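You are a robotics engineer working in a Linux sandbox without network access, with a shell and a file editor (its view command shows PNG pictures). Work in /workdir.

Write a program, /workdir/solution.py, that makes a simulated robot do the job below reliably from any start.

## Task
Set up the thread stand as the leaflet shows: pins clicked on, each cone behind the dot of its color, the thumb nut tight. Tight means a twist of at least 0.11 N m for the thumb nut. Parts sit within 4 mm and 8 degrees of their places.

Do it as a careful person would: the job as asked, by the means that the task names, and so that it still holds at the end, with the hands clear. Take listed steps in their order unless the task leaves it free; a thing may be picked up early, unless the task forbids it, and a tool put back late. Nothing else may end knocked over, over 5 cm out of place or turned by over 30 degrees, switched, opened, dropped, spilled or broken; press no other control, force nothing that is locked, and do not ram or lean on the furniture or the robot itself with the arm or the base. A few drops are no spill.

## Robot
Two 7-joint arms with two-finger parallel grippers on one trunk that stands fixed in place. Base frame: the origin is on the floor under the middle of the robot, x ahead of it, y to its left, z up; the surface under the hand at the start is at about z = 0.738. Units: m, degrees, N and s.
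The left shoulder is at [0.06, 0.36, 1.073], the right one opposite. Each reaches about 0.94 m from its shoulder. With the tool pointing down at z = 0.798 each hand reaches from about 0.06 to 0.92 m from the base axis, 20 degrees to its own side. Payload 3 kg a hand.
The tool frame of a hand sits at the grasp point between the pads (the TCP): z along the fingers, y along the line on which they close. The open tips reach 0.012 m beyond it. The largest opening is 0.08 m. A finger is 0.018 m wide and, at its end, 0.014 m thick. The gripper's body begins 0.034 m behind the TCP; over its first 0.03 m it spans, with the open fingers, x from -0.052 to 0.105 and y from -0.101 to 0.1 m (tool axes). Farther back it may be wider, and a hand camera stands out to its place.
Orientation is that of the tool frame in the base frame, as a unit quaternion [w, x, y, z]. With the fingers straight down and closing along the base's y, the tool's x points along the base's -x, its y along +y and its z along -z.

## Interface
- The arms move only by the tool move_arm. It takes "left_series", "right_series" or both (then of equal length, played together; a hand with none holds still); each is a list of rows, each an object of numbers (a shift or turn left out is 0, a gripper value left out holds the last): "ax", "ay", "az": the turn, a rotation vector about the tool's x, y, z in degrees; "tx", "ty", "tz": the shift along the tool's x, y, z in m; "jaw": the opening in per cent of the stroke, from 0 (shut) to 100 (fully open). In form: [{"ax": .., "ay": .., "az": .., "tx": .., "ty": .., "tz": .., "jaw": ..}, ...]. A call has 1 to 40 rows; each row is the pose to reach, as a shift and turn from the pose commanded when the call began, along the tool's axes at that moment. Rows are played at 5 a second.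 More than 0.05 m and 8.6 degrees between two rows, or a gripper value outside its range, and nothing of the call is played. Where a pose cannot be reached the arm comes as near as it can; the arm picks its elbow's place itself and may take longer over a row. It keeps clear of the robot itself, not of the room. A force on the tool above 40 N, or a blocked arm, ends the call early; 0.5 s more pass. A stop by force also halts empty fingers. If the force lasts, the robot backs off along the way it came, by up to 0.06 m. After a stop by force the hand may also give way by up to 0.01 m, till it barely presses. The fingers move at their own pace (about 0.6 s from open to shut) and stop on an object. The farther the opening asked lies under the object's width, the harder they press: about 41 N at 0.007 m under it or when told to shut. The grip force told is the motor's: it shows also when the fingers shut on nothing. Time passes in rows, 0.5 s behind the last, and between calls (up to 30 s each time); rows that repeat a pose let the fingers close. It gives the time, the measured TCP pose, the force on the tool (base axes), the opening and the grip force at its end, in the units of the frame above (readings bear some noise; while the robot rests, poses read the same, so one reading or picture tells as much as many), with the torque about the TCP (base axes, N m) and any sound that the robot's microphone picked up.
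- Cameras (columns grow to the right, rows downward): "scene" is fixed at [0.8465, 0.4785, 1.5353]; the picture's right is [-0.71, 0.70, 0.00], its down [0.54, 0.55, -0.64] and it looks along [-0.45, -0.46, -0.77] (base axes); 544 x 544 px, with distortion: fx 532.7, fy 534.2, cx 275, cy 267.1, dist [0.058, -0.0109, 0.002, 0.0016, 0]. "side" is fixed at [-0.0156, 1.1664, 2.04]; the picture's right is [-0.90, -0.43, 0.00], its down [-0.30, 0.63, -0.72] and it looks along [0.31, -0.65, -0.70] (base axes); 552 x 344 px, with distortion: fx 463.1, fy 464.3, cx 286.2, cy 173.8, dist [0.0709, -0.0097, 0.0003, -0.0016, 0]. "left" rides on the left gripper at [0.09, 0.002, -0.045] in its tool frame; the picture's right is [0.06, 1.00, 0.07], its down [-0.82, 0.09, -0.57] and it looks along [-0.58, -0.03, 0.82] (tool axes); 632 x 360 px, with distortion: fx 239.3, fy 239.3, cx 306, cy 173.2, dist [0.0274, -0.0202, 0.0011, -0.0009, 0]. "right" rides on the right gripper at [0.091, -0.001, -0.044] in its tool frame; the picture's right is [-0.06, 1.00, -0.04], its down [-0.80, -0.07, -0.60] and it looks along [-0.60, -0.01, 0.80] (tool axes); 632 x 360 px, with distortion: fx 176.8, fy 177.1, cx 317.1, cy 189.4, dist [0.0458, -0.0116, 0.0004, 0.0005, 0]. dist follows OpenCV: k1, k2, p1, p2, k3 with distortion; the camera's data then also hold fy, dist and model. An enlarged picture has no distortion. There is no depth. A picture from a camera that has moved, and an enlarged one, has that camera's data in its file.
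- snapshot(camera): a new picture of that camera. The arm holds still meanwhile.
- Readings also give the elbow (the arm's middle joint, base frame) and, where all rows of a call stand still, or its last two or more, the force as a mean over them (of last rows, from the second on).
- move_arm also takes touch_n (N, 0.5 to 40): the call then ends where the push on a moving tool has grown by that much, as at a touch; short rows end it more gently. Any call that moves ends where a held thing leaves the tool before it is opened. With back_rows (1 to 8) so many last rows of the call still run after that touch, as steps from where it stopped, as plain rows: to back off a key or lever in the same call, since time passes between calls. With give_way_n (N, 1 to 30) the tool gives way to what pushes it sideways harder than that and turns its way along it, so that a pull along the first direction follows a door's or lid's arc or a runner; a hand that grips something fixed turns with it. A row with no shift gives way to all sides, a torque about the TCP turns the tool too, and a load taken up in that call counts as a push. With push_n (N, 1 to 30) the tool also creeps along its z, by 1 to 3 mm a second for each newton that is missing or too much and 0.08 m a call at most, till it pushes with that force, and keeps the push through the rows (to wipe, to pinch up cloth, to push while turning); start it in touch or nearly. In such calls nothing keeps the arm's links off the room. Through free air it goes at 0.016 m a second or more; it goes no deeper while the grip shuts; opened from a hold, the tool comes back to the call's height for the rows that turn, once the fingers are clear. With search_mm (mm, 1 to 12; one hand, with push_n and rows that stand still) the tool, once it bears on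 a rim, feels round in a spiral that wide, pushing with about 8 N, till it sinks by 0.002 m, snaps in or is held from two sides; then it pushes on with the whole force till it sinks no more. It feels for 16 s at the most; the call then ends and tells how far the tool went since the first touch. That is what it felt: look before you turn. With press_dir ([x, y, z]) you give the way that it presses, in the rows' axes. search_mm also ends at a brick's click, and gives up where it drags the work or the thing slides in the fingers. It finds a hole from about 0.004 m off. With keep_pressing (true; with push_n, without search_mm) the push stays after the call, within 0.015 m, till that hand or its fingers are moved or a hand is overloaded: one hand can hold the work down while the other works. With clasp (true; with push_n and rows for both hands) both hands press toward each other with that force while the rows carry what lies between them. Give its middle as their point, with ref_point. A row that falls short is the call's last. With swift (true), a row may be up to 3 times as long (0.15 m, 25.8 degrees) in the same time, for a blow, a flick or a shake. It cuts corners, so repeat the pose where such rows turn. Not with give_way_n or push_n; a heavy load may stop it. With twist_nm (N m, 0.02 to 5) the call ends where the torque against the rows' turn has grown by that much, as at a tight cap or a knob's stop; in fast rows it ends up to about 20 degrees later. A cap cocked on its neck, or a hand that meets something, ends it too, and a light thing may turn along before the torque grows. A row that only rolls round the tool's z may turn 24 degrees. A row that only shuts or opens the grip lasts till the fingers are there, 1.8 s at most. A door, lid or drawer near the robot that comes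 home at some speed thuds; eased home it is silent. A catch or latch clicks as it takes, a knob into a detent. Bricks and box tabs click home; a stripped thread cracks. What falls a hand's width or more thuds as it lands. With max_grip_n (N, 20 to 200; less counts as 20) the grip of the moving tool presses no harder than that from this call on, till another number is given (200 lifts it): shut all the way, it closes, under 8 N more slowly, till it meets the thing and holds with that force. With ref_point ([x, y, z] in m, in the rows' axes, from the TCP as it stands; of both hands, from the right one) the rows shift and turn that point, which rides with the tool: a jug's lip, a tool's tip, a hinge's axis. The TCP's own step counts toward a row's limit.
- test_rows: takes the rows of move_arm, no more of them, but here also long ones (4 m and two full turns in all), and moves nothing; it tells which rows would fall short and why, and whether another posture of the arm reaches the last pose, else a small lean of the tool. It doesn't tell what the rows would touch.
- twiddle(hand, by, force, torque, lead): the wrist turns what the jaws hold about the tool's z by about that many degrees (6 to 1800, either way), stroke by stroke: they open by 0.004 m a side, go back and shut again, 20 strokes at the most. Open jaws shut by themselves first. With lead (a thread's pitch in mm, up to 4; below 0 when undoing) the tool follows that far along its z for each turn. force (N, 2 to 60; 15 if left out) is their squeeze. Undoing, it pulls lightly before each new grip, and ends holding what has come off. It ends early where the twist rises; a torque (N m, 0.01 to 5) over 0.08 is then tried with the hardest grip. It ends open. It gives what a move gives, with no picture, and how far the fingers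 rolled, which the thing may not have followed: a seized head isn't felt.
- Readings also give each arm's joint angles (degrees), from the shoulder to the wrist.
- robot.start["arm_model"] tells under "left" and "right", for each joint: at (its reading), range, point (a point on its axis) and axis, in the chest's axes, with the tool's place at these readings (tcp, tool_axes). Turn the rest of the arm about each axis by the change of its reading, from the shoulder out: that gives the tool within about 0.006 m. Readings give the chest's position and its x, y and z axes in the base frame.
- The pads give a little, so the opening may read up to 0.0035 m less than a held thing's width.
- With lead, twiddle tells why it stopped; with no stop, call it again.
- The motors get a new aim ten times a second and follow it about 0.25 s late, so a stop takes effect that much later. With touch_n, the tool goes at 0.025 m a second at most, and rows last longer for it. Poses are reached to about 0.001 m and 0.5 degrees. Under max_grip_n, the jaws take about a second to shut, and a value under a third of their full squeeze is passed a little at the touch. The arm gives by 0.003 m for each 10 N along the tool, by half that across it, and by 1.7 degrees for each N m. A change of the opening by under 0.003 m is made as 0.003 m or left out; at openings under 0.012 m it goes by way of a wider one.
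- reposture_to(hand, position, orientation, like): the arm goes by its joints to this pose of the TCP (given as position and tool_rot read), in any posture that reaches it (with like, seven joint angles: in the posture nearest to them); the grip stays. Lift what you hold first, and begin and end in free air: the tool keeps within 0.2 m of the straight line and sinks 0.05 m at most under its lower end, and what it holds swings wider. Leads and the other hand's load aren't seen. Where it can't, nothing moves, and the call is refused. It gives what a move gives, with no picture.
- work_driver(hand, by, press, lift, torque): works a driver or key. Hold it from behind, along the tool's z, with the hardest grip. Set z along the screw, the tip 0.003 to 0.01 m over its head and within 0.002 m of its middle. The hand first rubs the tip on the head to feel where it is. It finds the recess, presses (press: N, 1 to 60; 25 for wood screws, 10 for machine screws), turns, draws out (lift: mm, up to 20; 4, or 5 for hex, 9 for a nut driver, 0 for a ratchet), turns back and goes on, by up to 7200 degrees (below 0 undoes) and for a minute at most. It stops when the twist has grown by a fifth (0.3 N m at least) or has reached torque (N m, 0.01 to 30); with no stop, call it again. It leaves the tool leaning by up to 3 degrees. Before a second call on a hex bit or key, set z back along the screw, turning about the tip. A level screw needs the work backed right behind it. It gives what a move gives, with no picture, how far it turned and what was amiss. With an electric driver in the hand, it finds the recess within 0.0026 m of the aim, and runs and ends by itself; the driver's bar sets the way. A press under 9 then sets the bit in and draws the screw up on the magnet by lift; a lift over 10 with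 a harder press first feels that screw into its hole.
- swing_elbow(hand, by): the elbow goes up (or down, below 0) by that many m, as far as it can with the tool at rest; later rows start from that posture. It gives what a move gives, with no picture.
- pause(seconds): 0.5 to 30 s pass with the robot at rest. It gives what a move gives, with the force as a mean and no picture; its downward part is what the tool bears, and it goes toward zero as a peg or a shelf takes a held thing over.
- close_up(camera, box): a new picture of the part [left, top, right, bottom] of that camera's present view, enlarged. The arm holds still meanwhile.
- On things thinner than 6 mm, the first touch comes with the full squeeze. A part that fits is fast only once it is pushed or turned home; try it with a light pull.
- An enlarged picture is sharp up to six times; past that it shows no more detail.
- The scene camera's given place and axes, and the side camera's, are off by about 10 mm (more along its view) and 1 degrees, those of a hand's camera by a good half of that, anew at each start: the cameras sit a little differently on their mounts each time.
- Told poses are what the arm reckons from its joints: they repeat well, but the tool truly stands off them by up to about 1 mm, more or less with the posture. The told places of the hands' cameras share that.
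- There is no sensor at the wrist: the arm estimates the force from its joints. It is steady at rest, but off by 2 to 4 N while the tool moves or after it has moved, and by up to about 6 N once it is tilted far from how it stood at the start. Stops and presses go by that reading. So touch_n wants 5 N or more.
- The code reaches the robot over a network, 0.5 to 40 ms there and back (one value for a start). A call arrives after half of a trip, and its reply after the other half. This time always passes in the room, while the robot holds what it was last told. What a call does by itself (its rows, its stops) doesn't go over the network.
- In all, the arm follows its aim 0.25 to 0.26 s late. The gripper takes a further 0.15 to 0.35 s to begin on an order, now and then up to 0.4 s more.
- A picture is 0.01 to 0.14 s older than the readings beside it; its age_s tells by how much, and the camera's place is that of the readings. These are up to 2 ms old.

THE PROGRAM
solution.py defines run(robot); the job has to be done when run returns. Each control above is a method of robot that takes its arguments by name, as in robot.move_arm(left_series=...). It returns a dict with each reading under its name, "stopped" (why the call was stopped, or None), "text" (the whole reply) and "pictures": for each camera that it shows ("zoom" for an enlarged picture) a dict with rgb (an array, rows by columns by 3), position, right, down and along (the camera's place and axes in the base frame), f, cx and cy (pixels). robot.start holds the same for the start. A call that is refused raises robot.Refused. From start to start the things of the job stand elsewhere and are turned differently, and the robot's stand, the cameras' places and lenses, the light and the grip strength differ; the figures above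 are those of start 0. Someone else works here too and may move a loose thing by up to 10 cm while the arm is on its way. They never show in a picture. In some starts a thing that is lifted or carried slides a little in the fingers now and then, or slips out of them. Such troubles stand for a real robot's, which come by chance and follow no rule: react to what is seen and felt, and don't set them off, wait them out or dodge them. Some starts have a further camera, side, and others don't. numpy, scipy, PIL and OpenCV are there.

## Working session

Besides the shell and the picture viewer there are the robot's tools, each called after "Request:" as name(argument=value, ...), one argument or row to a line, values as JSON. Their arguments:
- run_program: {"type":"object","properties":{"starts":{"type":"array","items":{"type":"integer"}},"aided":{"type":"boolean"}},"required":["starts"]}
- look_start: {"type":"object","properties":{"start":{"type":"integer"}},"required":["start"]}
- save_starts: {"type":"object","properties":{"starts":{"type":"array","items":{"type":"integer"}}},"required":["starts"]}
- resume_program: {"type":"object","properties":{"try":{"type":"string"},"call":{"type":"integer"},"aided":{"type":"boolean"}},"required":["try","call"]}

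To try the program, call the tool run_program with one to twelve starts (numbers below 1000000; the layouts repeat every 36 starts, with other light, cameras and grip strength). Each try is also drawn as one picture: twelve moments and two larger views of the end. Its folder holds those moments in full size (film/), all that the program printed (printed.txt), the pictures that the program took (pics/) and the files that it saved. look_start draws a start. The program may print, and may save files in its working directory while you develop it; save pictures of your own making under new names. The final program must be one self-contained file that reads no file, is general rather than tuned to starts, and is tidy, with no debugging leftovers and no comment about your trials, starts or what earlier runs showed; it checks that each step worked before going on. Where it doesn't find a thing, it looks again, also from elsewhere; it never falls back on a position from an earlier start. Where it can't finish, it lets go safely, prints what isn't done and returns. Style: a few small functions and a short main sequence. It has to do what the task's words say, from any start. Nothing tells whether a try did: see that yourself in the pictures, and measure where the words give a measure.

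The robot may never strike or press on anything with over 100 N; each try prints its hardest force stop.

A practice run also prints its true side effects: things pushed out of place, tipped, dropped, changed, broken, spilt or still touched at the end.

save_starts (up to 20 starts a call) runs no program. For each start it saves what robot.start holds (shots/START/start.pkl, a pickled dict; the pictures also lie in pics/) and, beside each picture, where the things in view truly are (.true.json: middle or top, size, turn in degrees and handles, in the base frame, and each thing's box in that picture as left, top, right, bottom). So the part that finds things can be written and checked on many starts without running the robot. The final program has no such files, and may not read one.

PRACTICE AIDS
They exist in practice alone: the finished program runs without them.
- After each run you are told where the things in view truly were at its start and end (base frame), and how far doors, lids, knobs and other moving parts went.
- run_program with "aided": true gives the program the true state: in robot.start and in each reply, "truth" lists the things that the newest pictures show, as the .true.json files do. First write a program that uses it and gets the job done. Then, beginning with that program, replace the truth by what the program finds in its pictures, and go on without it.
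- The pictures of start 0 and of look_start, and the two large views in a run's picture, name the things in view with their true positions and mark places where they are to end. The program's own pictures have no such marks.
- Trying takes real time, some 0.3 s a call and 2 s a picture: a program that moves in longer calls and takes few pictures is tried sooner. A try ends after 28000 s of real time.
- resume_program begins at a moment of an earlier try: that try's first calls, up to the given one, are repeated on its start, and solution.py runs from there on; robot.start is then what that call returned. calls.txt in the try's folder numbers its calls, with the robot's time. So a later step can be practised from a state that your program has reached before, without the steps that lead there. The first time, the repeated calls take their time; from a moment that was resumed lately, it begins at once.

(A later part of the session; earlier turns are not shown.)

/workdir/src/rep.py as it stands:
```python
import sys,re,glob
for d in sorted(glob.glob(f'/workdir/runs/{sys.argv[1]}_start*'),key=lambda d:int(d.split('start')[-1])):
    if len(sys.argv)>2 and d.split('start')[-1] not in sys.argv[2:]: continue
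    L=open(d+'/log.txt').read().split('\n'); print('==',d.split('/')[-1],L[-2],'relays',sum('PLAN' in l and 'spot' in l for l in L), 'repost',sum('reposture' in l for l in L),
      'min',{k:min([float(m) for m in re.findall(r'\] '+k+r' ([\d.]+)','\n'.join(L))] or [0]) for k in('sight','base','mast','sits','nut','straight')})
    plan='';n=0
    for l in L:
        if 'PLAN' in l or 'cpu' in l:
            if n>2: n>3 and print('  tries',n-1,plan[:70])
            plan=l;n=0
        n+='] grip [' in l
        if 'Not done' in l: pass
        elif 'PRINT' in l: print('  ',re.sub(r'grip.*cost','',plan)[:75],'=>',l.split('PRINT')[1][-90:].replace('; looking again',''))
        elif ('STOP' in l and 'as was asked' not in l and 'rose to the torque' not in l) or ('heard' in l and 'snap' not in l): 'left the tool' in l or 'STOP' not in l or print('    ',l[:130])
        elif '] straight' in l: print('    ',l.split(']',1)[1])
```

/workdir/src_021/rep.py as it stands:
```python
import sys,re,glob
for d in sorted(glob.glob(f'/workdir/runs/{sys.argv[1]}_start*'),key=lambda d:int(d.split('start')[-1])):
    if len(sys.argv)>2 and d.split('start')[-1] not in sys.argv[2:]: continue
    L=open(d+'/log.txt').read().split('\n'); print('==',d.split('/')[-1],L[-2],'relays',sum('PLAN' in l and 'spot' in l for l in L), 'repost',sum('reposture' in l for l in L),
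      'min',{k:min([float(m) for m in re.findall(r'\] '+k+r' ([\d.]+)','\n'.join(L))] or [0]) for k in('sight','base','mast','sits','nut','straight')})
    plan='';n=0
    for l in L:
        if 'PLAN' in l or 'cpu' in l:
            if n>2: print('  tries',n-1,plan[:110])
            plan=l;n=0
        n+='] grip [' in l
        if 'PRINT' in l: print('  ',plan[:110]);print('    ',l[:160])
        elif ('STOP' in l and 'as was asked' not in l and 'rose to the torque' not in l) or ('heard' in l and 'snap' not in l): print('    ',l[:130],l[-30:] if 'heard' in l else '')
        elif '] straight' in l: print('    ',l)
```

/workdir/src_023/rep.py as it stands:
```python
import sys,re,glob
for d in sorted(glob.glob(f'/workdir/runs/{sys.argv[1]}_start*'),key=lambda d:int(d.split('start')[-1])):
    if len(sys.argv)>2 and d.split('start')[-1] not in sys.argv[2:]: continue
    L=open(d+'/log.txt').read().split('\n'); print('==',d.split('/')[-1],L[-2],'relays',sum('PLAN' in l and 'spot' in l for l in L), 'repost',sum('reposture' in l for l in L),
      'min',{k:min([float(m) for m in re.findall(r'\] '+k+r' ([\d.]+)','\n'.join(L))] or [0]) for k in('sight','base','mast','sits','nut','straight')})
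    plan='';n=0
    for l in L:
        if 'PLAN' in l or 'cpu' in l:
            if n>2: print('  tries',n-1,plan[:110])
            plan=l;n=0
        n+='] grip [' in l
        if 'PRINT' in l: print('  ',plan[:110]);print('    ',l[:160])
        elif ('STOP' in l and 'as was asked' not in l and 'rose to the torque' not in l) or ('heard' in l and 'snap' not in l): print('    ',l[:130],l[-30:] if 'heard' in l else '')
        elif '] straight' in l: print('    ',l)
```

Request:
run_program(
  starts=[100,101,102,103,104,105,106,107],
  aided=true,
)

```text
start 100: the program ran to its end; ended at 1297 s after 908 calls; force stops 0; side effects: thread upper is still touched; picture: runs/024_start100/film.png
truly, at the start (base frame, m): thread stand base middle [0.655, -0.111, 0.775], turned -130.0 degrees; cone holder middle [0.376, -0.213, 0.774], turned 81.0 degrees; red thread cone middle [0.865, -0.007, 0.794], turned 34.0 degrees; cone holder middle [0.342, -0.113, 0.772], turned -115.0 degrees; blue thread cone middle [0.863, 0.09, 0.794], turned -108.0 degrees; cone holder middle [0.605, -0.316, 0.774], turned 65.0 degrees; yellow thread cone middle [0.808, 0.15, 0.794], turned -23.0 degrees; cone holder middle [0.324, -0.225, 0.774], turned 83.0 degrees; black thread cone middle [0.762, 0.047, 0.794], turned -57.0 degrees; lower mast middle [0.496, -0.383, 0.811], turned -40.0 degrees; upper mast middle [0.557, -0.332, 0.819], turned 120.0 degrees; thread guide bar middle [0.725, -0.182, 0.768], turned -136.0 degrees; spool pin middle [0.691, 0.107, 0.764], turned 3.0 degrees; spool pin middle [0.583, 0.029, 0.795], turned -88.0 degrees; spool pin middle [0.555, -0.021, 0.764], turned -147.0 degrees; spool pin middle [0.472, -0.052, 0.795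], turned -133.0 degrees
truly, at the end (base frame, m): thread stand base middle [0.655, -0.111, 0.775], turned -130.0 degrees; cone holder middle [0.662, -0.074, 0.806], turned -74.0 degrees; red thread cone middle [0.704, -0.023, 0.829], turned -40.0 degrees; cone holder middle [0.704, -0.023, 0.805], turned 127.0 degrees; blue thread cone middle [0.661, -0.074, 0.829], turned 176.0 degrees; cone holder middle [0.62, -0.125, 0.806], turned 95.0 degrees; yellow thread cone middle [0.62, -0.125, 0.829], turned -23.0 degrees; cone holder middle [0.578, -0.175, 0.806], turned 24.0 degrees; black thread cone middle [0.578, -0.174, 0.83], turned -72.0 degrees; lower mast middle [0.688, -0.139, 0.83], turned -40.0 degrees; upper mast middle [0.688, -0.139, 0.973], turned 138.0 degrees; thread guide bar middle [0.596, -0.217, 0.778], turned -178.0 degrees; spool pin middle [0.578, -0.175, 0.814], turned -117.0 degrees; spool pin middle [0.704, -0.023, 0.814], turned 134.0 degrees; spool pin middle [0.62, -0.125, 0.814], turned 111.0 degrees; spool pin middle [0.662, -0.074, 0.814], turned 43.0 degrees
FUMBLE; looking again
FUMBLE; looking again
FUMBLE; looking again
the stand has been moved; looking again
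the stand has been moved; looking again
the stand has been moved; looking again
_Robot(robot))
         ~~~~^^^^^^^^^^^^^^^
  File "solution.py", line 1294, in run
    assemble(bench)
    ~~~~~~~~^^^^^^^
  File "solution.py", line 1251, in assemble
    log(halt(mishaps))
        ~~~~^^^^^^^^^
  File "solution.py", line 1333, in halt
    if n > HALTS: raise SystemError('too many troubles')
                  ^^^^^^^^^^^^^^^^^^^^^^^^^^^^^^^^^^^^^^
SystemError: too many troubles

start 101: the program ran to its end; ended at 1922 s after 1340 calls; force stops 0; side effects: none; picture: runs/024_start101/film.png
truly, at the start (base frame, m): thread stand base middle [0.64, -0.056, 0.761], turned -131.0 degrees; cone holder middle [0.451, -0.149, 0.76], turned -116.0 degrees; red thread cone middle [0.722, 0.112, 0.78], turned -151.0 degrees; cone holder middle [0.364, -0.128, 0.76], turned -83.0 degrees; blue thread cone middle [0.824, 0.06, 0.78], turned 24.0 degrees; cone holder middle [0.426, -0.286, 0.76], turned 165.0 degrees; yellow thread cone middle [0.785, 0.222, 0.78], turned -106.0 degrees; cone holder middle [0.336, -0.222, 0.76], turned 18.0 degrees; black thread cone middle [0.845, 0.172, 0.78], turned -18.0 degrees; lower mast middle [0.593, -0.304, 0.797], turned -131.0 degrees; upper mast middle [0.541, -0.365, 0.805], turned -131.0 degrees; thread guide bar middle [0.739, -0.14, 0.754], turned -131.0 degrees; spool pin middle [0.668, 0.153, 0.75], turned 21.0 degrees; spool pin middle [0.585, 0.04, 0.75], turned -19.0 degrees; spool pin middle [0.508, -0.018, 0.75], turned 144.0 degrees; spool pin middle [0.452, -0.093, 0.75], turned -106.0 degrees
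truly, at the end (base frame, m): thread stand base middle [0.641, -0.056, 0.761], turned -131.0 degrees; cone holder middle [0.648, -0.019, 0.791], turned -66.0 degrees; red thread cone middle [0.691, 0.029, 0.815], turned 2.0 degrees; cone holder middle [0.691, 0.03, 0.791], turned 92.0 degrees; blue thread cone middle [0.648, -0.019, 0.815], turned -80.0 degrees; cone holder middle [0.605, -0.069, 0.792], turned -164.0 degrees; yellow thread cone middle [0.605, -0.069, 0.815], turned 149.0 degrees; cone holder middle [0.562, -0.12, 0.791], turned 20.0 degrees; black thread cone middle [0.562, -0.12, 0.815], turned 26.0 degrees; lower mast middle [0.674, -0.085, 0.816], turned 139.0 degrees; upper mast middle [0.674, -0.085, 0.914], turned -131.0 degrees; thread guide bar middle [0.707, -0.112, 0.746], turned -131.0 degrees; spool pin middle [0.648, -0.019, 0.799], turned 95.0 degrees; spool pin middle [0.605, -0.069, 0.8], turned -43.0 degrees; spool pin middle [0.563, -0.12, 0.799], turned -71.0 degrees; spool pin middle [0.691, 0.031, 0.8], turned 111.0 degrees
the pin slipped out of the fingers; looking again
FUMBLE; looking again
the left hand was stopped on its way; looking again
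FUMBLE; looking again
FUMBLE; looking again
the next guide bar cannot be found or reached; looking again
the next guide bar cannot be found or reached; looking again
the next guide bar cannot be found or reached; looking again
_Robot(robot))
         ~~~~^^^^^^^^^^^^^^^
  File "solution.py", line 1294, in run
    assemble(bench)
    ~~~~~~~~^^^^^^^
  File "solution.py", line 1251, in assemble
    log(halt(mishaps))
        ~~~~^^^^^^^^^
  File "solution.py", line 1333, in halt
    if n > HALTS: raise SystemError('too many troubles')
                  ^^^^^^^^^^^^^^^^^^^^^^^^^^^^^^^^^^^^^^
SystemError: too many troubles

start 102: the program ran to its end; ended at 1729 s after 1033 calls; force stops 0; side effects: none; picture: runs/024_start102/film.png
truly, at the start (base frame, m): thread stand base middle [0.71, 0.074, 0.774], turned -126.0 degrees; cone holder middle [0.616, -0.1, 0.773], turned -117.0 degrees; red thread cone middle [0.818, 0.253, 0.793], turned -86.0 degrees; cone holder middle [0.528, -0.228, 0.773], turned -55.0 degrees; blue thread cone middle [0.895, 0.303, 0.793], turned -66.0 degrees; cone holder middle [0.379, -0.027, 0.773], turned -151.0 degrees; yellow thread cone middle [0.888, 0.225, 0.793], turned 83.0 degrees; cone holder middle [0.449, 0.017, 0.773], turned 98.0 degrees; black thread cone middle [0.845, 0.349, 0.793], turned -23.0 degrees; lower mast middle [0.638, -0.157, 0.81], turned 144.0 degrees; upper mast middle [0.584, -0.216, 0.818], turned 128.0 degrees; thread guide bar middle [0.782, 0.009, 0.767], turned -119.0 degrees; spool pin middle [0.732, 0.302, 0.763], turned -20.0 degrees; spool pin middle [0.605, 0.201, 0.794], turned -74.0 degrees; spool pin middle [0.593, 0.151, 0.763], turned -49.0 degrees; spool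 pin middle [0.518, 0.117, 0.794], turned 48.0 degrees
truly, at the end (base frame, m): thread stand base middle [0.71, 0.074, 0.774], turned -126.0 degrees; cone holder middle [0.753, 0.165, 0.804], turned -42.0 degrees; red thread cone middle [0.753, 0.165, 0.828], turned 4.0 degrees; cone holder middle [0.715, 0.111, 0.804], turned -9.0 degrees; blue thread cone middle [0.716, 0.112, 0.828], turned -96.0 degrees; cone holder middle [0.676, 0.057, 0.804], turned 74.0 degrees; yellow thread cone middle [0.676, 0.057, 0.828], turned -6.0 degrees; cone holder middle [0.638, 0.004, 0.804], turned -82.0 degrees; black thread cone middle [0.638, 0.003, 0.828], turned 172.0 degrees; lower mast middle [0.746, 0.048, 0.829], turned 55.0 degrees; upper mast middle [0.746, 0.048, 0.927], turned -36.0 degrees; thread guide bar middle [0.746, 0.048, 0.974], turned -128.0 degrees; spool pin middle [0.753, 0.165, 0.812], turned 88.0 degrees; spool pin middle [0.638, 0.004, 0.812], turned 63.0 degrees; spool pin middle [0.715, 0.111, 0.812], turned 114.0 degrees; spool pin middle [0.677, 0.058, 0.812], turned -95.0 degrees
FUMBLE; looking again
the cone did not come up; looking again
FUMBLE; looking again
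FUMBLE; looking again

start 103: the program ran to its end; ended at 1355 s after 804 calls; force stops 0; side effects: none; picture: runs/024_start103/film.png
truly, at the start (base frame, m): thread stand base middle [0.653, -0.052, 0.774], turned -143.0 degrees; cone holder middle [0.504, -0.042, 0.773], turned -6.0 degrees; red thread cone middle [0.887, 0.105, 0.793], turned -162.0 degrees; cone holder middle [0.365, -0.233, 0.773], turned -135.0 degrees; blue thread cone middle [0.817, 0.209, 0.793], turned 26.0 degrees; cone holder middle [0.56, -0.362, 0.773], turned 112.0 degrees; yellow thread cone middle [0.788, 0.126, 0.793], turned 82.0 degrees; cone holder middle [0.473, -0.321, 0.773], turned -47.0 degrees; black thread cone middle [0.888, 0.031, 0.793], turned -51.0 degrees; lower mast middle [0.512, -0.363, 0.81], turned -38.0 degrees; upper mast middle [0.571, -0.31, 0.818], turned -147.0 degrees; thread guide bar middle [0.726, -0.156, 0.767], turned 43.0 degrees; spool pin middle [0.64, 0.101, 0.794], turned 178.0 degrees; spool pin middle [0.596, 0.062, 0.794], turned 109.0 degrees; spool pin middle [0.518, 0.003, 0.794], turned -153.0 degrees; spool pin middle [0.449, -0.097, 0.763], turned 170.0 degrees
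truly, at the end (base frame, m): thread stand base middle [0.653, -0.052, 0.774], turned -143.0 degrees; cone holder middle [0.616, -0.058, 0.804], turned -115.0 degrees; red thread cone middle [0.721, 0.021, 0.828], turned 124.0 degrees; cone holder middle [0.668, -0.018, 0.805], turned -107.0 degrees; blue thread cone middle [0.668, -0.018, 0.828], turned 158.0 degrees; cone holder middle [0.722, 0.021, 0.804], turned 55.0 degrees; yellow thread cone middle [0.616, -0.058, 0.828], turned -98.0 degrees; cone holder middle [0.563, -0.097, 0.804], turned 117.0 degrees; black thread cone middle [0.562, -0.097, 0.828], turned -21.0 degrees; lower mast middle [0.68, -0.087, 0.829], turned 35.0 degrees; upper mast middle [0.68, -0.087, 0.927], turned 129.0 degrees; thread guide bar middle [0.68, -0.087, 0.974], turned 35.0 degrees; spool pin middle [0.669, -0.018, 0.813], turned 163.0 degrees; spool pin middle [0.722, 0.022, 0.813], turned 5.0 degrees; spool pin middle [0.616, -0.058, 0.813], turned 82.0 degrees; spool pin middle [0.563, -0.097, 0.812], turned -53.0 degrees
FUMBLE; looking again
FUMBLE; looking again
FUMBLE; looking again

start 104: the program ran to its end; ended at 1231 s after 838 calls; force stops 0; side effects: thread upper is still touched; picture: runs/024_start104/film.png
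truly, at the start (base frame, m): thread stand base middle [0.647, 0.015, 0.761], turned -134.0 degrees; cone holder middle [0.433, -0.016, 0.76], turned -167.0 degrees; red thread cone middle [0.806, 0.218, 0.78], turned 64.0 degrees; cone holder middle [0.417, -0.163, 0.76], turned 34.0 degrees; blue thread cone middle [0.897, 0.259, 0.78], turned 108.0 degrees; cone holder middle [0.498, -0.107, 0.76], turned 125.0 degrees; yellow thread cone middle [0.829, 0.304, 0.78], turned 60.0 degrees; cone holder middle [0.499, -0.211, 0.76], turned -138.0 degrees; black thread cone middle [0.903, 0.145, 0.78], turned -130.0 degrees; lower mast middle [0.638, -0.219, 0.797], turned -133.0 degrees; upper mast middle [0.583, -0.277, 0.805], turned 142.0 degrees; thread guide bar middle [0.789, -0.069, 0.754], turned -138.0 degrees; spool pin middle [0.734, 0.22, 0.75], turned -54.0 degrees; spool pin middle [0.609, 0.134, 0.781], turned -70.0 degrees; spool pin middle [0.575, 0.101, 0.781], turned -103.0 degrees; spool pin middle [0.507, 0.046, 0.781], turned -108.0 degrees
truly, at the end (base frame, m): thread stand base middle [0.647, 0.015, 0.761], turned -134.0 degrees; cone holder middle [0.612, 0.003, 0.792], turned -84.0 degrees; red thread cone middle [0.703, 0.099, 0.815], turned -140.0 degrees; cone holder middle [0.703, 0.099, 0.791], turned 63.0 degrees; blue thread cone middle [0.657, 0.05, 0.815], turned 18.0 degrees; cone holder middle [0.566, -0.044, 0.792], turned 134.0 degrees; yellow thread cone middle [0.612, 0.003, 0.815], turned 54.0 degrees; cone holder middle [0.657, 0.051, 0.792], turned -47.0 degrees; black thread cone middle [0.566, -0.044, 0.815], turned -100.0 degrees; lower mast middle [0.679, -0.016, 0.816], turned -44.0 degrees; upper mast middle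 [0.678, -0.017, 0.958], turned -134.0 degrees; thread guide bar middle [0.792, -0.072, 0.754], turned -134.0 degrees; spool pin middle [0.703, 0.099, 0.799], turned 110.0 degrees; spool pin middle [0.612, 0.004, 0.8], turned 92.0 degrees; spool pin middle [0.657, 0.051, 0.8], turned 91.0 degrees; spool pin middle [0.567, -0.044, 0.8], turned 114.0 degrees
FUMBLE; looking again
FUMBLE; looking again
the stand has been moved; looking again
the stand has been moved; looking again
the stand has been moved; looking again
_Robot(robot))
         ~~~~^^^^^^^^^^^^^^^
  File "solution.py", line 1294, in run
    assemble(bench)
    ~~~~~~~~^^^^^^^
  File "solution.py", line 1251, in assemble
    log(halt(mishaps))
        ~~~~^^^^^^^^^
  File "solution.py", line 1333, in halt
    if n > HALTS: raise SystemError('too many troubles')
                  ^^^^^^^^^^^^^^^^^^^^^^^^^^^^^^^^^^^^^^
SystemError: too many troubles

start 105: the program ran to its end; ended at 1689 s after 1036 calls; force stops 0; side effects: none; picture: runs/024_start105/film.png
truly, at the start (base frame, m): thread stand base middle [0.655, 0.043, 0.76], turned -123.0 degrees; cone holder middle [0.475, -0.193, 0.759], turned -51.0 degrees; red thread cone middle [0.746, 0.26, 0.778], turned -10.0 degrees; cone holder middle [0.343, -0.135, 0.759], turned 35.0 degrees; blue thread cone middle [0.827, 0.202, 0.778], turned 55.0 degrees; cone holder middle [0.648, -0.148, 0.759], turned -169.0 degrees; yellow thread cone middle [0.865, 0.308, 0.778], turned 79.0 degrees; cone holder middle [0.511, -0.246, 0.759], turned 47.0 degrees; black thread cone middle [0.783, 0.362, 0.778], turned -166.0 degrees; lower mast middle [0.635, -0.193, 0.796], turned 153.0 degrees; upper mast middle [0.587, -0.258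, 0.803], turned 44.0 degrees; thread guide bar middle [0.76, -0.023, 0.753], turned 51.0 degrees; spool pin middle [0.646, 0.206, 0.78], turned -106.0 degrees; spool pin middle [0.573, 0.149, 0.78], turned -46.0 degrees; spool pin middle [0.538, 0.056, 0.749], turned 4.0 degrees; spool pin middle [0.507, 0.015, 0.749], turned -16.0 degrees
truly, at the end (base frame, m): thread stand base middle [0.655, 0.043, 0.76], turned -123.0 degrees; cone holder middle [0.621, 0.026, 0.79], turned 110.0 degrees; red thread cone middle [0.693, 0.136, 0.813], turned 80.0 degrees; cone holder middle [0.694, 0.136, 0.79], turned -85.0 degrees; blue thread cone middle [0.658, 0.081, 0.813], turned 100.0 degrees; cone holder middle [0.657, 0.081, 0.79], turned -4.0 degrees; yellow thread cone middle [0.622, 0.027, 0.813], turned 80.0 degrees; cone holder middle [0.585, -0.029, 0.79], turned -43.0 degrees; black thread cone middle [0.585, -0.029, 0.813], turned 104.0 degrees; lower mast middle [0.692, 0.019, 0.815], turned -124.0 degrees; upper mast middle [0.691, 0.019, 0.912], turned 149.0 degrees; thread guide bar middle [0.691, 0.019, 0.96], turned 55.0 degrees; spool pin middle [0.585, -0.03, 0.798], turned 110.0 degrees; spool pin middle [0.622, 0.026, 0.798], turned 87.0 degrees; spool pin middle [0.658, 0.081, 0.798], turned 131.0 degrees; spool pin middle [0.694, 0.136, 0.798], turned 102.0 degrees
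FUMBLE; looking again
the pin did not come up; looking again
FUMBLE; looking again
FUMBLE; looking again

start 106: the program ran to its end; ended at 1418 s after 830 calls; force stops 0; side effects: none; picture: runs/024_start106/film.png
truly, at the start (base frame, m): thread stand base middle [0.681, -0.002, 0.761], turned -142.0 degrees; cone holder middle [0.418, -0.159, 0.76], turned 66.0 degrees; red thread cone middle [0.913, 0.213, 0.779], turned 131.0 degrees; cone holder middle [0.365, -0.109, 0.76], turned -169.0 degrees; blue thread cone middle [0.789, 0.174, 0.779], turned 137.0 degrees; cone holder middle [0.497, -0.265, 0.76], turned -24.0 degrees; yellow thread cone middle [0.761, 0.306, 0.779], turned -176.0 degrees; cone holder middle [0.635, -0.189, 0.76], turned -141.0 degrees; black thread cone middle [0.879, 0.153, 0.779], turned -117.0 degrees; lower mast middle [0.581, -0.307, 0.797], turned 42.0 degrees; upper mast middle [0.63, -0.244, 0.805], turned 61.0 degrees; thread guide bar middle [0.761, -0.065, 0.754], turned 43.0 degrees; spool pin middle [0.667, 0.205, 0.75], turned 131.0 degrees; spool pin middle [0.62, 0.109, 0.75], turned -87.0 degrees; spool pin middle [0.563, 0.044, 0.781], turned -5.0 degrees; spool pin middle [0.484, -0.053, 0.75], turned 62.0 degrees
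truly, at the end (base frame, m): thread stand base middle [0.681, -0.002, 0.761], turned -142.0 degrees; cone holder middle [0.644, -0.009, 0.791], turned -129.0 degrees; red thread cone middle [0.748, 0.071, 0.815], turned 25.0 degrees; cone holder middle [0.748, 0.072, 0.791], turned 11.0 degrees; blue thread cone middle [0.695, 0.031, 0.815], turned 108.0 degrees; cone holder middle [0.591, -0.048, 0.791], turned 74.0 degrees; yellow thread cone middle [0.644, -0.01, 0.815], turned 49.0 degrees; cone holder middle [0.696, 0.032, 0.791], turned 8.0 degrees; black thread cone middle [0.592, -0.048, 0.814], turned -116.0 degrees; lower mast middle [0.708, -0.037, 0.816], turned 123.0 degrees; upper mast middle [0.708, -0.037, 0.914], turned -142.0 degrees; thread guide bar middle [0.708, -0.037, 0.961], turned 36.0 degrees; spool pin middle [0.696, 0.032, 0.799], turned 98.0 degrees; spool pin middle [0.748, 0.072, 0.799], turned 97.0 degrees; spool pin middle [0.644, -0.009, 0.799], turned 145.0 degrees; spool pin middle [0.592, -0.048, 0.799], turned 116.0 degrees
FUMBLE; looking again
FUMBLE; looking again
FUMBLE; looking again

start 107: the program ran to its end; ended at 1421 s after 849 calls; force stops 0; side effects: none; picture: runs/024_start107/film.png
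truly, at the start (base frame, m): thread stand base middle [0.68, 0.03, 0.773], turned -136.0 degrees; cone holder middle [0.427, -0.164, 0.772], turned 171.0 degrees; red thread cone middle [0.927, 0.211, 0.791], turned 47.0 degrees; cone holder middle [0.53, 0.042, 0.772], turned -49.0 degrees; blue thread cone middle [0.833, 0.183, 0.791], turned 72.0 degrees; cone holder middle [0.506, -0.273, 0.772], turned -52.0 degrees; yellow thread cone middle [0.85, 0.275, 0.791], turned 40.0 degrees; cone holder middle [0.5, -0.088, 0.772], turned 75.0 degrees; black thread cone middle [0.866, 0.099, 0.791], turned 176.0 degrees; lower mast middle [0.609, -0.209, 0.809], turned -129.0 degrees; upper mast middle [0.549, -0.262, 0.816], turned -58.0 degrees; thread guide bar middle [0.77, -0.061, 0.766], turned 44.0 degrees; spool pin middle [0.683, 0.219, 0.793], turned -69.0 degrees; spool pin middle [0.646, 0.125, 0.793], turned 159.0 degrees; spool pin middle [0.587, 0.117, 0.793], turned -37.0 degrees; spool pin middle [0.49, 0.011, 0.762], turned -15.0 degrees
truly, at the end (base frame, m): thread stand base middle [0.68, 0.03, 0.773], turned -136.0 degrees; cone holder middle [0.691, 0.065, 0.803], turned -150.0 degrees; red thread cone middle [0.738, 0.111, 0.826], turned -43.0 degrees; cone holder middle [0.597, -0.027, 0.803], turned 133.0 degrees; blue thread cone middle [0.69, 0.065, 0.826], turned 90.0 degrees; cone holder middle [0.738, 0.111, 0.803], turned -157.0 degrees; yellow thread cone middle [0.644, 0.02, 0.826], turned 40.0 degrees; cone holder middle [0.644, 0.019, 0.803], turned 165.0 degrees; black thread cone middle [0.597, -0.026, 0.826], turned -154.0 degrees; lower mast middle [0.711, -0.002, 0.828], turned 132.0 degrees; upper mast middle [0.711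, -0.002, 0.925], turned 45.0 degrees; thread guide bar middle [0.711, -0.002, 0.973], turned 42.0 degrees; spool pin middle [0.644, 0.019, 0.811], turned -82.0 degrees; spool pin middle [0.597, -0.027, 0.811], turned 142.0 degrees; spool pin middle [0.691, 0.065, 0.811], turned 115.0 degrees; spool pin middle [0.738, 0.112, 0.811], turned 121.0 degrees
FUMBLE; looking again
FUMBLE; looking again
FUMBLE; looking again
```

```bash
cd /workdir/src && python rep.py 024 | cut -c1-190; for s in 100 101 102 103 104 105 106 107; do echo "-- $s"; grep -E "FUMBLE|PLAN" ../runs/024_start$s/log.txt | grep -A2 FUMBLE | grep PLAN | sed 's/.*PLAN//; s/grip.*cost//' | cut -c1-70 | tr '\n' ';'; echo; done; grep -h '\] mast' ../runs/024_start10[04]/log.txt
```

```text
== 024_start100 [1297|c908|v355] cpu 232 relays 3 repost 1 min {'sight': 0.66, 'base': 0.49, 'mast': 0.0, 'sits': 0.71, 'nut': 0, 'straight': 0}
   [149|c137|v66] PLAN guide bar [ 724. -181. 769.] right lean -0  12 -> ('spo =>  FUMBLE
   [520|c354|v136] PLAN holder [ 377. -212. 775.] left lean -0  6 -> [-99 -18  =>  FUMBLE
   [990|c644|v234] PLAN upper mast [ 557. -331. 819.] right lean -0  3 -> [ 0  =>  FUMBLE
   [1116|c742|v276] PLAN upper mast [ 428. -131. 762.] right lean -60  8 -> [  =>  the stand has been moved
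   [1195|c821|v315] PLAN upper mast [ 373. -358. 1269.] right lean -60  4 -> [ =>  the stand has been moved
   [1274|c895|v351] PLAN upper mast [ 373. -358. 1269.] right lean -60  4 -> [ =>  the stand has been moved
   [1274|c895|v351] PLAN upper mast [ 373. -358. 1269.] right lean -60  4 -> [ => 'too many troubles') ^^^^^^^^^^^^^^^^^^^^^^^^^^^^^^^^^^^^^^ SystemError: too many troubles
== 024_start101 [1922|c1340|v515] cpu 271 relays 9 repost 3 min {'sight': 0.61, 'base': 0.53, 'mast': 0.68, 'sits': 0.73, 'nut': 0, 'straight': 0}
   [282|c191|v80] PLAN pin [495. -9. 750.] left lean -60  11 -> [-33 -18 0] =>  the pin slipped out of the fingers
   [768|c498|v181] PLAN cone [721. 112. 779.] left lean -0  3 -> [-99 -18 17] =>  FUMBLE
   [980|c639|v237] PLAN cone [722. 137. 762.] left lean -60  7 -> [-99 -18 17] =>  the left hand was stopped on its way
   [1116|c735|v279] PLAN lower mast [ 592. -304. 797.] right lean -0  3 -> [ 0 =>  FUMBLE
   [1285|c864|v330] PLAN guide bar [ 739. -140. 754.] right lean -0  6 -> [ 0. =>  FUMBLE
   [1749|c1186|v442] PLAN upper mast [751. 165. 804.] left lean -0  3 -> [ 0 4 =>  the next guide bar cannot be found or reached
   [1749|c1186|v442] PLAN upper mast [751. 165. 804.] left lean -0  3 -> [ 0 4 =>  the next guide bar cannot be found or reached
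   [1749|c1186|v442] PLAN upper mast [751. 165. 804.] left lean -0  3 -> [ 0 4 =>  the next guide bar cannot be found or reached
   [1749|c1186|v442] PLAN upper mast [751. 165. 804.] left lean -0  3 -> [ 0 4 => 'too many troubles') ^^^^^^^^^^^^^^^^^^^^^^^^^^^^^^^^^^^^^^ SystemError: too many troubles
== 024_start102 [1728|c1033|v370] cpu 230 relays 6 repost 0 min {'sight': 0.62, 'base': 0.46, 'mast': 0.55, 'sits': 0.66, 'nut': 0.68, 'straight': 0.73}
   [155|c137|v66] PLAN pin [605. 202. 793.] left lean -0  3 -> [ 99 -18 0] =>  FUMBLE
   [785|c511|v185] PLAN cone [895. 303. 792.] left lean -15  5 -> [-33 -18 17] =>  the cone did not come up
   [1010|c657|v240] PLAN upper mast [ 584. -218. 818.] right lean 15  4 -> [ 0 =>  FUMBLE
   [1165|c763|v282] PLAN thumb nut [ 560. -129. 760.] right lean -0  7 -> ('sp =>  FUMBLE
      straight 0.73 [ 0. 0.2 -2. ]
== 024_start103 [1355|c804|v300] cpu 190 relays 0 repost 0 min {'sight': 0.59, 'base': 0.46, 'mast': 0.6, 'sits': 0.65, 'nut': 0.75, 'straight': 0.61}
   [360|c246|v99] PLAN holder [503. -43. 773.] right lean -0  4 -> [ 33 -18 13 =>  FUMBLE
   [800|c511|v190] PLAN lower mast [ 511. -364. 811.] right lean -0  3 -> [ 0  =>  FUMBLE
   [1014|c672|v251] PLAN thumb nut [ 488. -257. 762.] right lean -0  4 -> [ 0  =>  FUMBLE
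      straight 0.61 [ 0. 0. -2.4]
== 024_start104 [1231|c838|v320] cpu 197 relays 2 repost 0 min {'sight': 0.63, 'base': 0.55, 'mast': 0.0, 'sits': 0.69, 'nut': 0, 'straight': 0}
   [547|c355|v129] PLAN cone [806. 218. 779.] left lean -0  3 -> [-99 -18 17] =>  FUMBLE
   [863|c553|v199] PLAN upper mast [ 583. -277. 806.] right lean -0  3 -> [ 0  =>  FUMBLE
   [1011|c656|v241] PLAN upper mast [ 466. -117. 749.] right lean -60  9 -> [  =>  the stand has been moved
   [1110|c743|v280] PLAN upper mast [ 376. -362. 1269.] right lean -61  4 -> [ =>  the stand has been moved
   [1207|c824|v316] PLAN upper mast [ 374. -361. 1268.] right lean -61  4 -> [ =>  the stand has been moved
   [1207|c824|v316] PLAN upper mast [ 374. -361. 1268.] right lean -61  4 -> [ => 'too many troubles') ^^^^^^^^^^^^^^^^^^^^^^^^^^^^^^^^^^^^^^ SystemError: too many troubles
== 024_start105 [1689|c1036|v390] cpu 237 relays 2 repost 0 min {'sight': 0.53, 'base': 0.55, 'mast': 0.48, 'sits': 0.72, 'nut': 0.83, 'straight': 0.78}
   [145|c134|v66] PLAN pin [646. 205. 780.] left lean -0  3 -> [ 33 -18 0] =>  FUMBLE
   [346|c249|v108] PLAN pin [581. 182. 748.] right lean -52  11 -> [ 99 -18 0] =>  the pin did not come up
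   [997|c649|v233] PLAN lower mast [ 635. -194. 796.] right lean -0  3 -> [ 0  =>  FUMBLE
   [1296|c873|v332] PLAN guide bar [760. -23. 753.] right lean -0  6 -> [ 0. 4 =>  FUMBLE
      straight 0.78 [ 0. 0. -2.1]
== 024_start106 [1418|c830|v304] cpu 175 relays 1 repost 0 min {'sight': 0.6, 'base': 0.45, 'mast': 0.65, 'sits': 0.72, 'nut': 0.69, 'straight': 0.74}
   [390|c264|v101] PLAN holder [ 498. -264. 761.] right lean -0  4 -> [ 33 -18 =>  FUMBLE
  tries 4 [830|c526|v192] PLAN lower mast [ 580. -307. 797.] right lean -0 grip 
   [881|c561|v202] PLAN upper mast [ 630. -244. 804.] right lean -0  3 -> [ 0  =>  FUMBLE
   [1068|c695|v255] PLAN thumb nut [ 561. -189. 748.] right lean -0  4 -> [ 0  =>  FUMBLE
      straight 0.74 [ 0. 0.2 -2.4]
== 024_start107 [1421|c849|v309] cpu 182 relays 2 repost 0 min {'sight': 0.58, 'base': 0.38, 'mast': 0.62, 'sits': 0.71, 'nut': 0.75, 'straight': 0.77}
   [542|c358|v130] PLAN cone [833. 182. 792.] left lean -0  3 -> [-33 -18 17] =>  FUMBLE
   [802|c529|v193] PLAN lower mast [ 609. -209. 809.] right lean -0  3 -> [ 0  =>  FUMBLE
   [1066|c714|v260] PLAN thumb nut [ 541. -189. 761.] right lean -0  4 -> [ 0  =>  FUMBLE
      straight 0.77 [ 0.1 -0. -2.7]
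-- 100
 pin [583. 30. 796.] left lean -0  3 -> [-99 -18 0]; pin [471. -51. 796.] right lean -0  3 -> [-33 -18 0]; holder [ 478. -154. 775.] right lean -0  4 -> [-33 -18 13]; holder [ 342. -112. 772.] left lean 15  6 -> [-99 -18 13]; upper mast [ 634. -275. 765.] right lean -85  24 -> ('spot', ([ 389.,; upper mast [ 428. -131. 762.] right lean -60  8 -> [ 0 44 92];
-- 101
 cone [785. 222. 779.] left lean -0  3 -> [ 33 -18 17]; cone [824. 60. 780.] left lean 15  4 -> [-33 -18 17]; lower mast [ 608. -265. 796.] right lean -0  3 -> [ 0 44 2]; upper mast [ 540. -365. 805.] right lean -0  3 -> [ 0 44 92]; upper mast [674. -85. 913.] left lean -0  6 -> ('spot', ([751., 165.,; lower mast [674. -84. 816.] right lean -0  6 -> ('spot', ([ 417., -10;
-- 102
 pin [607. 186. 793.] left lean -0  3 -> [ 99 -18 0]; pin [517. 118. 793.] left lean -0  3 -> [ 33 -18 0]; guide bar [782. 9. 766.] right lean -0  19 -> ('spot', ([515., 42., 7; thumb nut [ 560. -129. 760.] right lean -0  7 -> ('spot', ([550., -82; cone [638. 5. 826.] left lean -0  5 -> ('spot', ([718., 290., 753.])); upper mast [ 671. -104. 760.] right lean 110  20 -> ('spot', ([542., ;
-- 103
 holder [529. -44. 773.] right lean -0  6 -> [ 33 -18 13]; holder [ 365. -234. 775.] left lean -0  6 -> [-33 -18 13]; lower mast [ 511. -364. 810.] right lean 30  6 -> [ 0 44 2]; upper mast [ 570. -310. 818.] right lean -0  3 -> [ 0 44 92]; thumb nut [ 488. -258. 762.] right lean -0  4 -> [ 0 44 208];
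-- 104
 cone [745. 148. 779.] left lean -0  3 -> [-99 -18 17]; cone [829. 304. 778.] left lean -0  3 -> [ 33 -18 17]; upper mast [ 670. -142. 752.] right lean -85  18 -> ('spot', ([449., ; upper mast [ 466. -117. 749.] right lean -60  9 -> [ 0 44 92];
-- 105
 pin [573. 149. 779.] left lean -0  3 -> [ 33 -18 0]; pin [581. 182. 748.] right lean -52  11 -> [ 99 -18 0]; lower mast [666. -80. 795.] right lean -0  3 -> [ 0 44 2]; upper mast [ 587. -258. 802.] right lean -0  3 -> [ 0 44 92]; guide bar [759. -22. 753.] right lean -15  7 -> [ 0. 44. 196.5]; thumb nut [ 560. -176. 747.] right lean -0  4 -> [ 0 44 208];
-- 106
 holder [ 366. -108. 761.] left lean -0  5 -> [-99 -18 13]; holder [ 578. -126. 760.] right lean -0  5 -> [ 99 -18 13]; upper mast [ 630. -244. 804.] right lean -0  3 -> [ 0 44 92]; guide bar [762. -65. 753.] right lean -0  9 -> [ 0. 44. 196.5]; thumb nut [ 564. -189. 748.] right lean -0  3 -> [ 0 44 208];
-- 107
 cone [797. 151. 791.] left lean -0  3 -> [-33 -18 17]; cone [850. 275. 792.] left lean -0  3 -> [ 33 -18 17]; lower mast [687. -90. 764.] left lean 110  32 -> ('spot', ([511., 71.; lower mast [496. 17. 762.] left lean -45  9 -> [ 0 44 2]; thumb nut [ 545. -188. 761.] right lean -0  4 -> [ 0 44 208];
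[1142|c762|v283] mast 0.06 [-0.1 -0.2 -0.3] [ 0. 0. -1.6]
[1219|c835|v319] mast 0 [0. 0. 0.] [-0. -0. -2.1]
[1297|c908|v355] mast 0 [0. 0. 0.] [-0. -0. -1.7]
[1039|c677|v248] mast 0 [0. 0. 0.] [-0. 0. -1.1]
[1134|c757|v284] mast 0 [0. 0. 0.] [-0. 0. -0.6]
[1231|c838|v320] mast 0 [0. 0. 0.] [-0. 0. -0.6]
```

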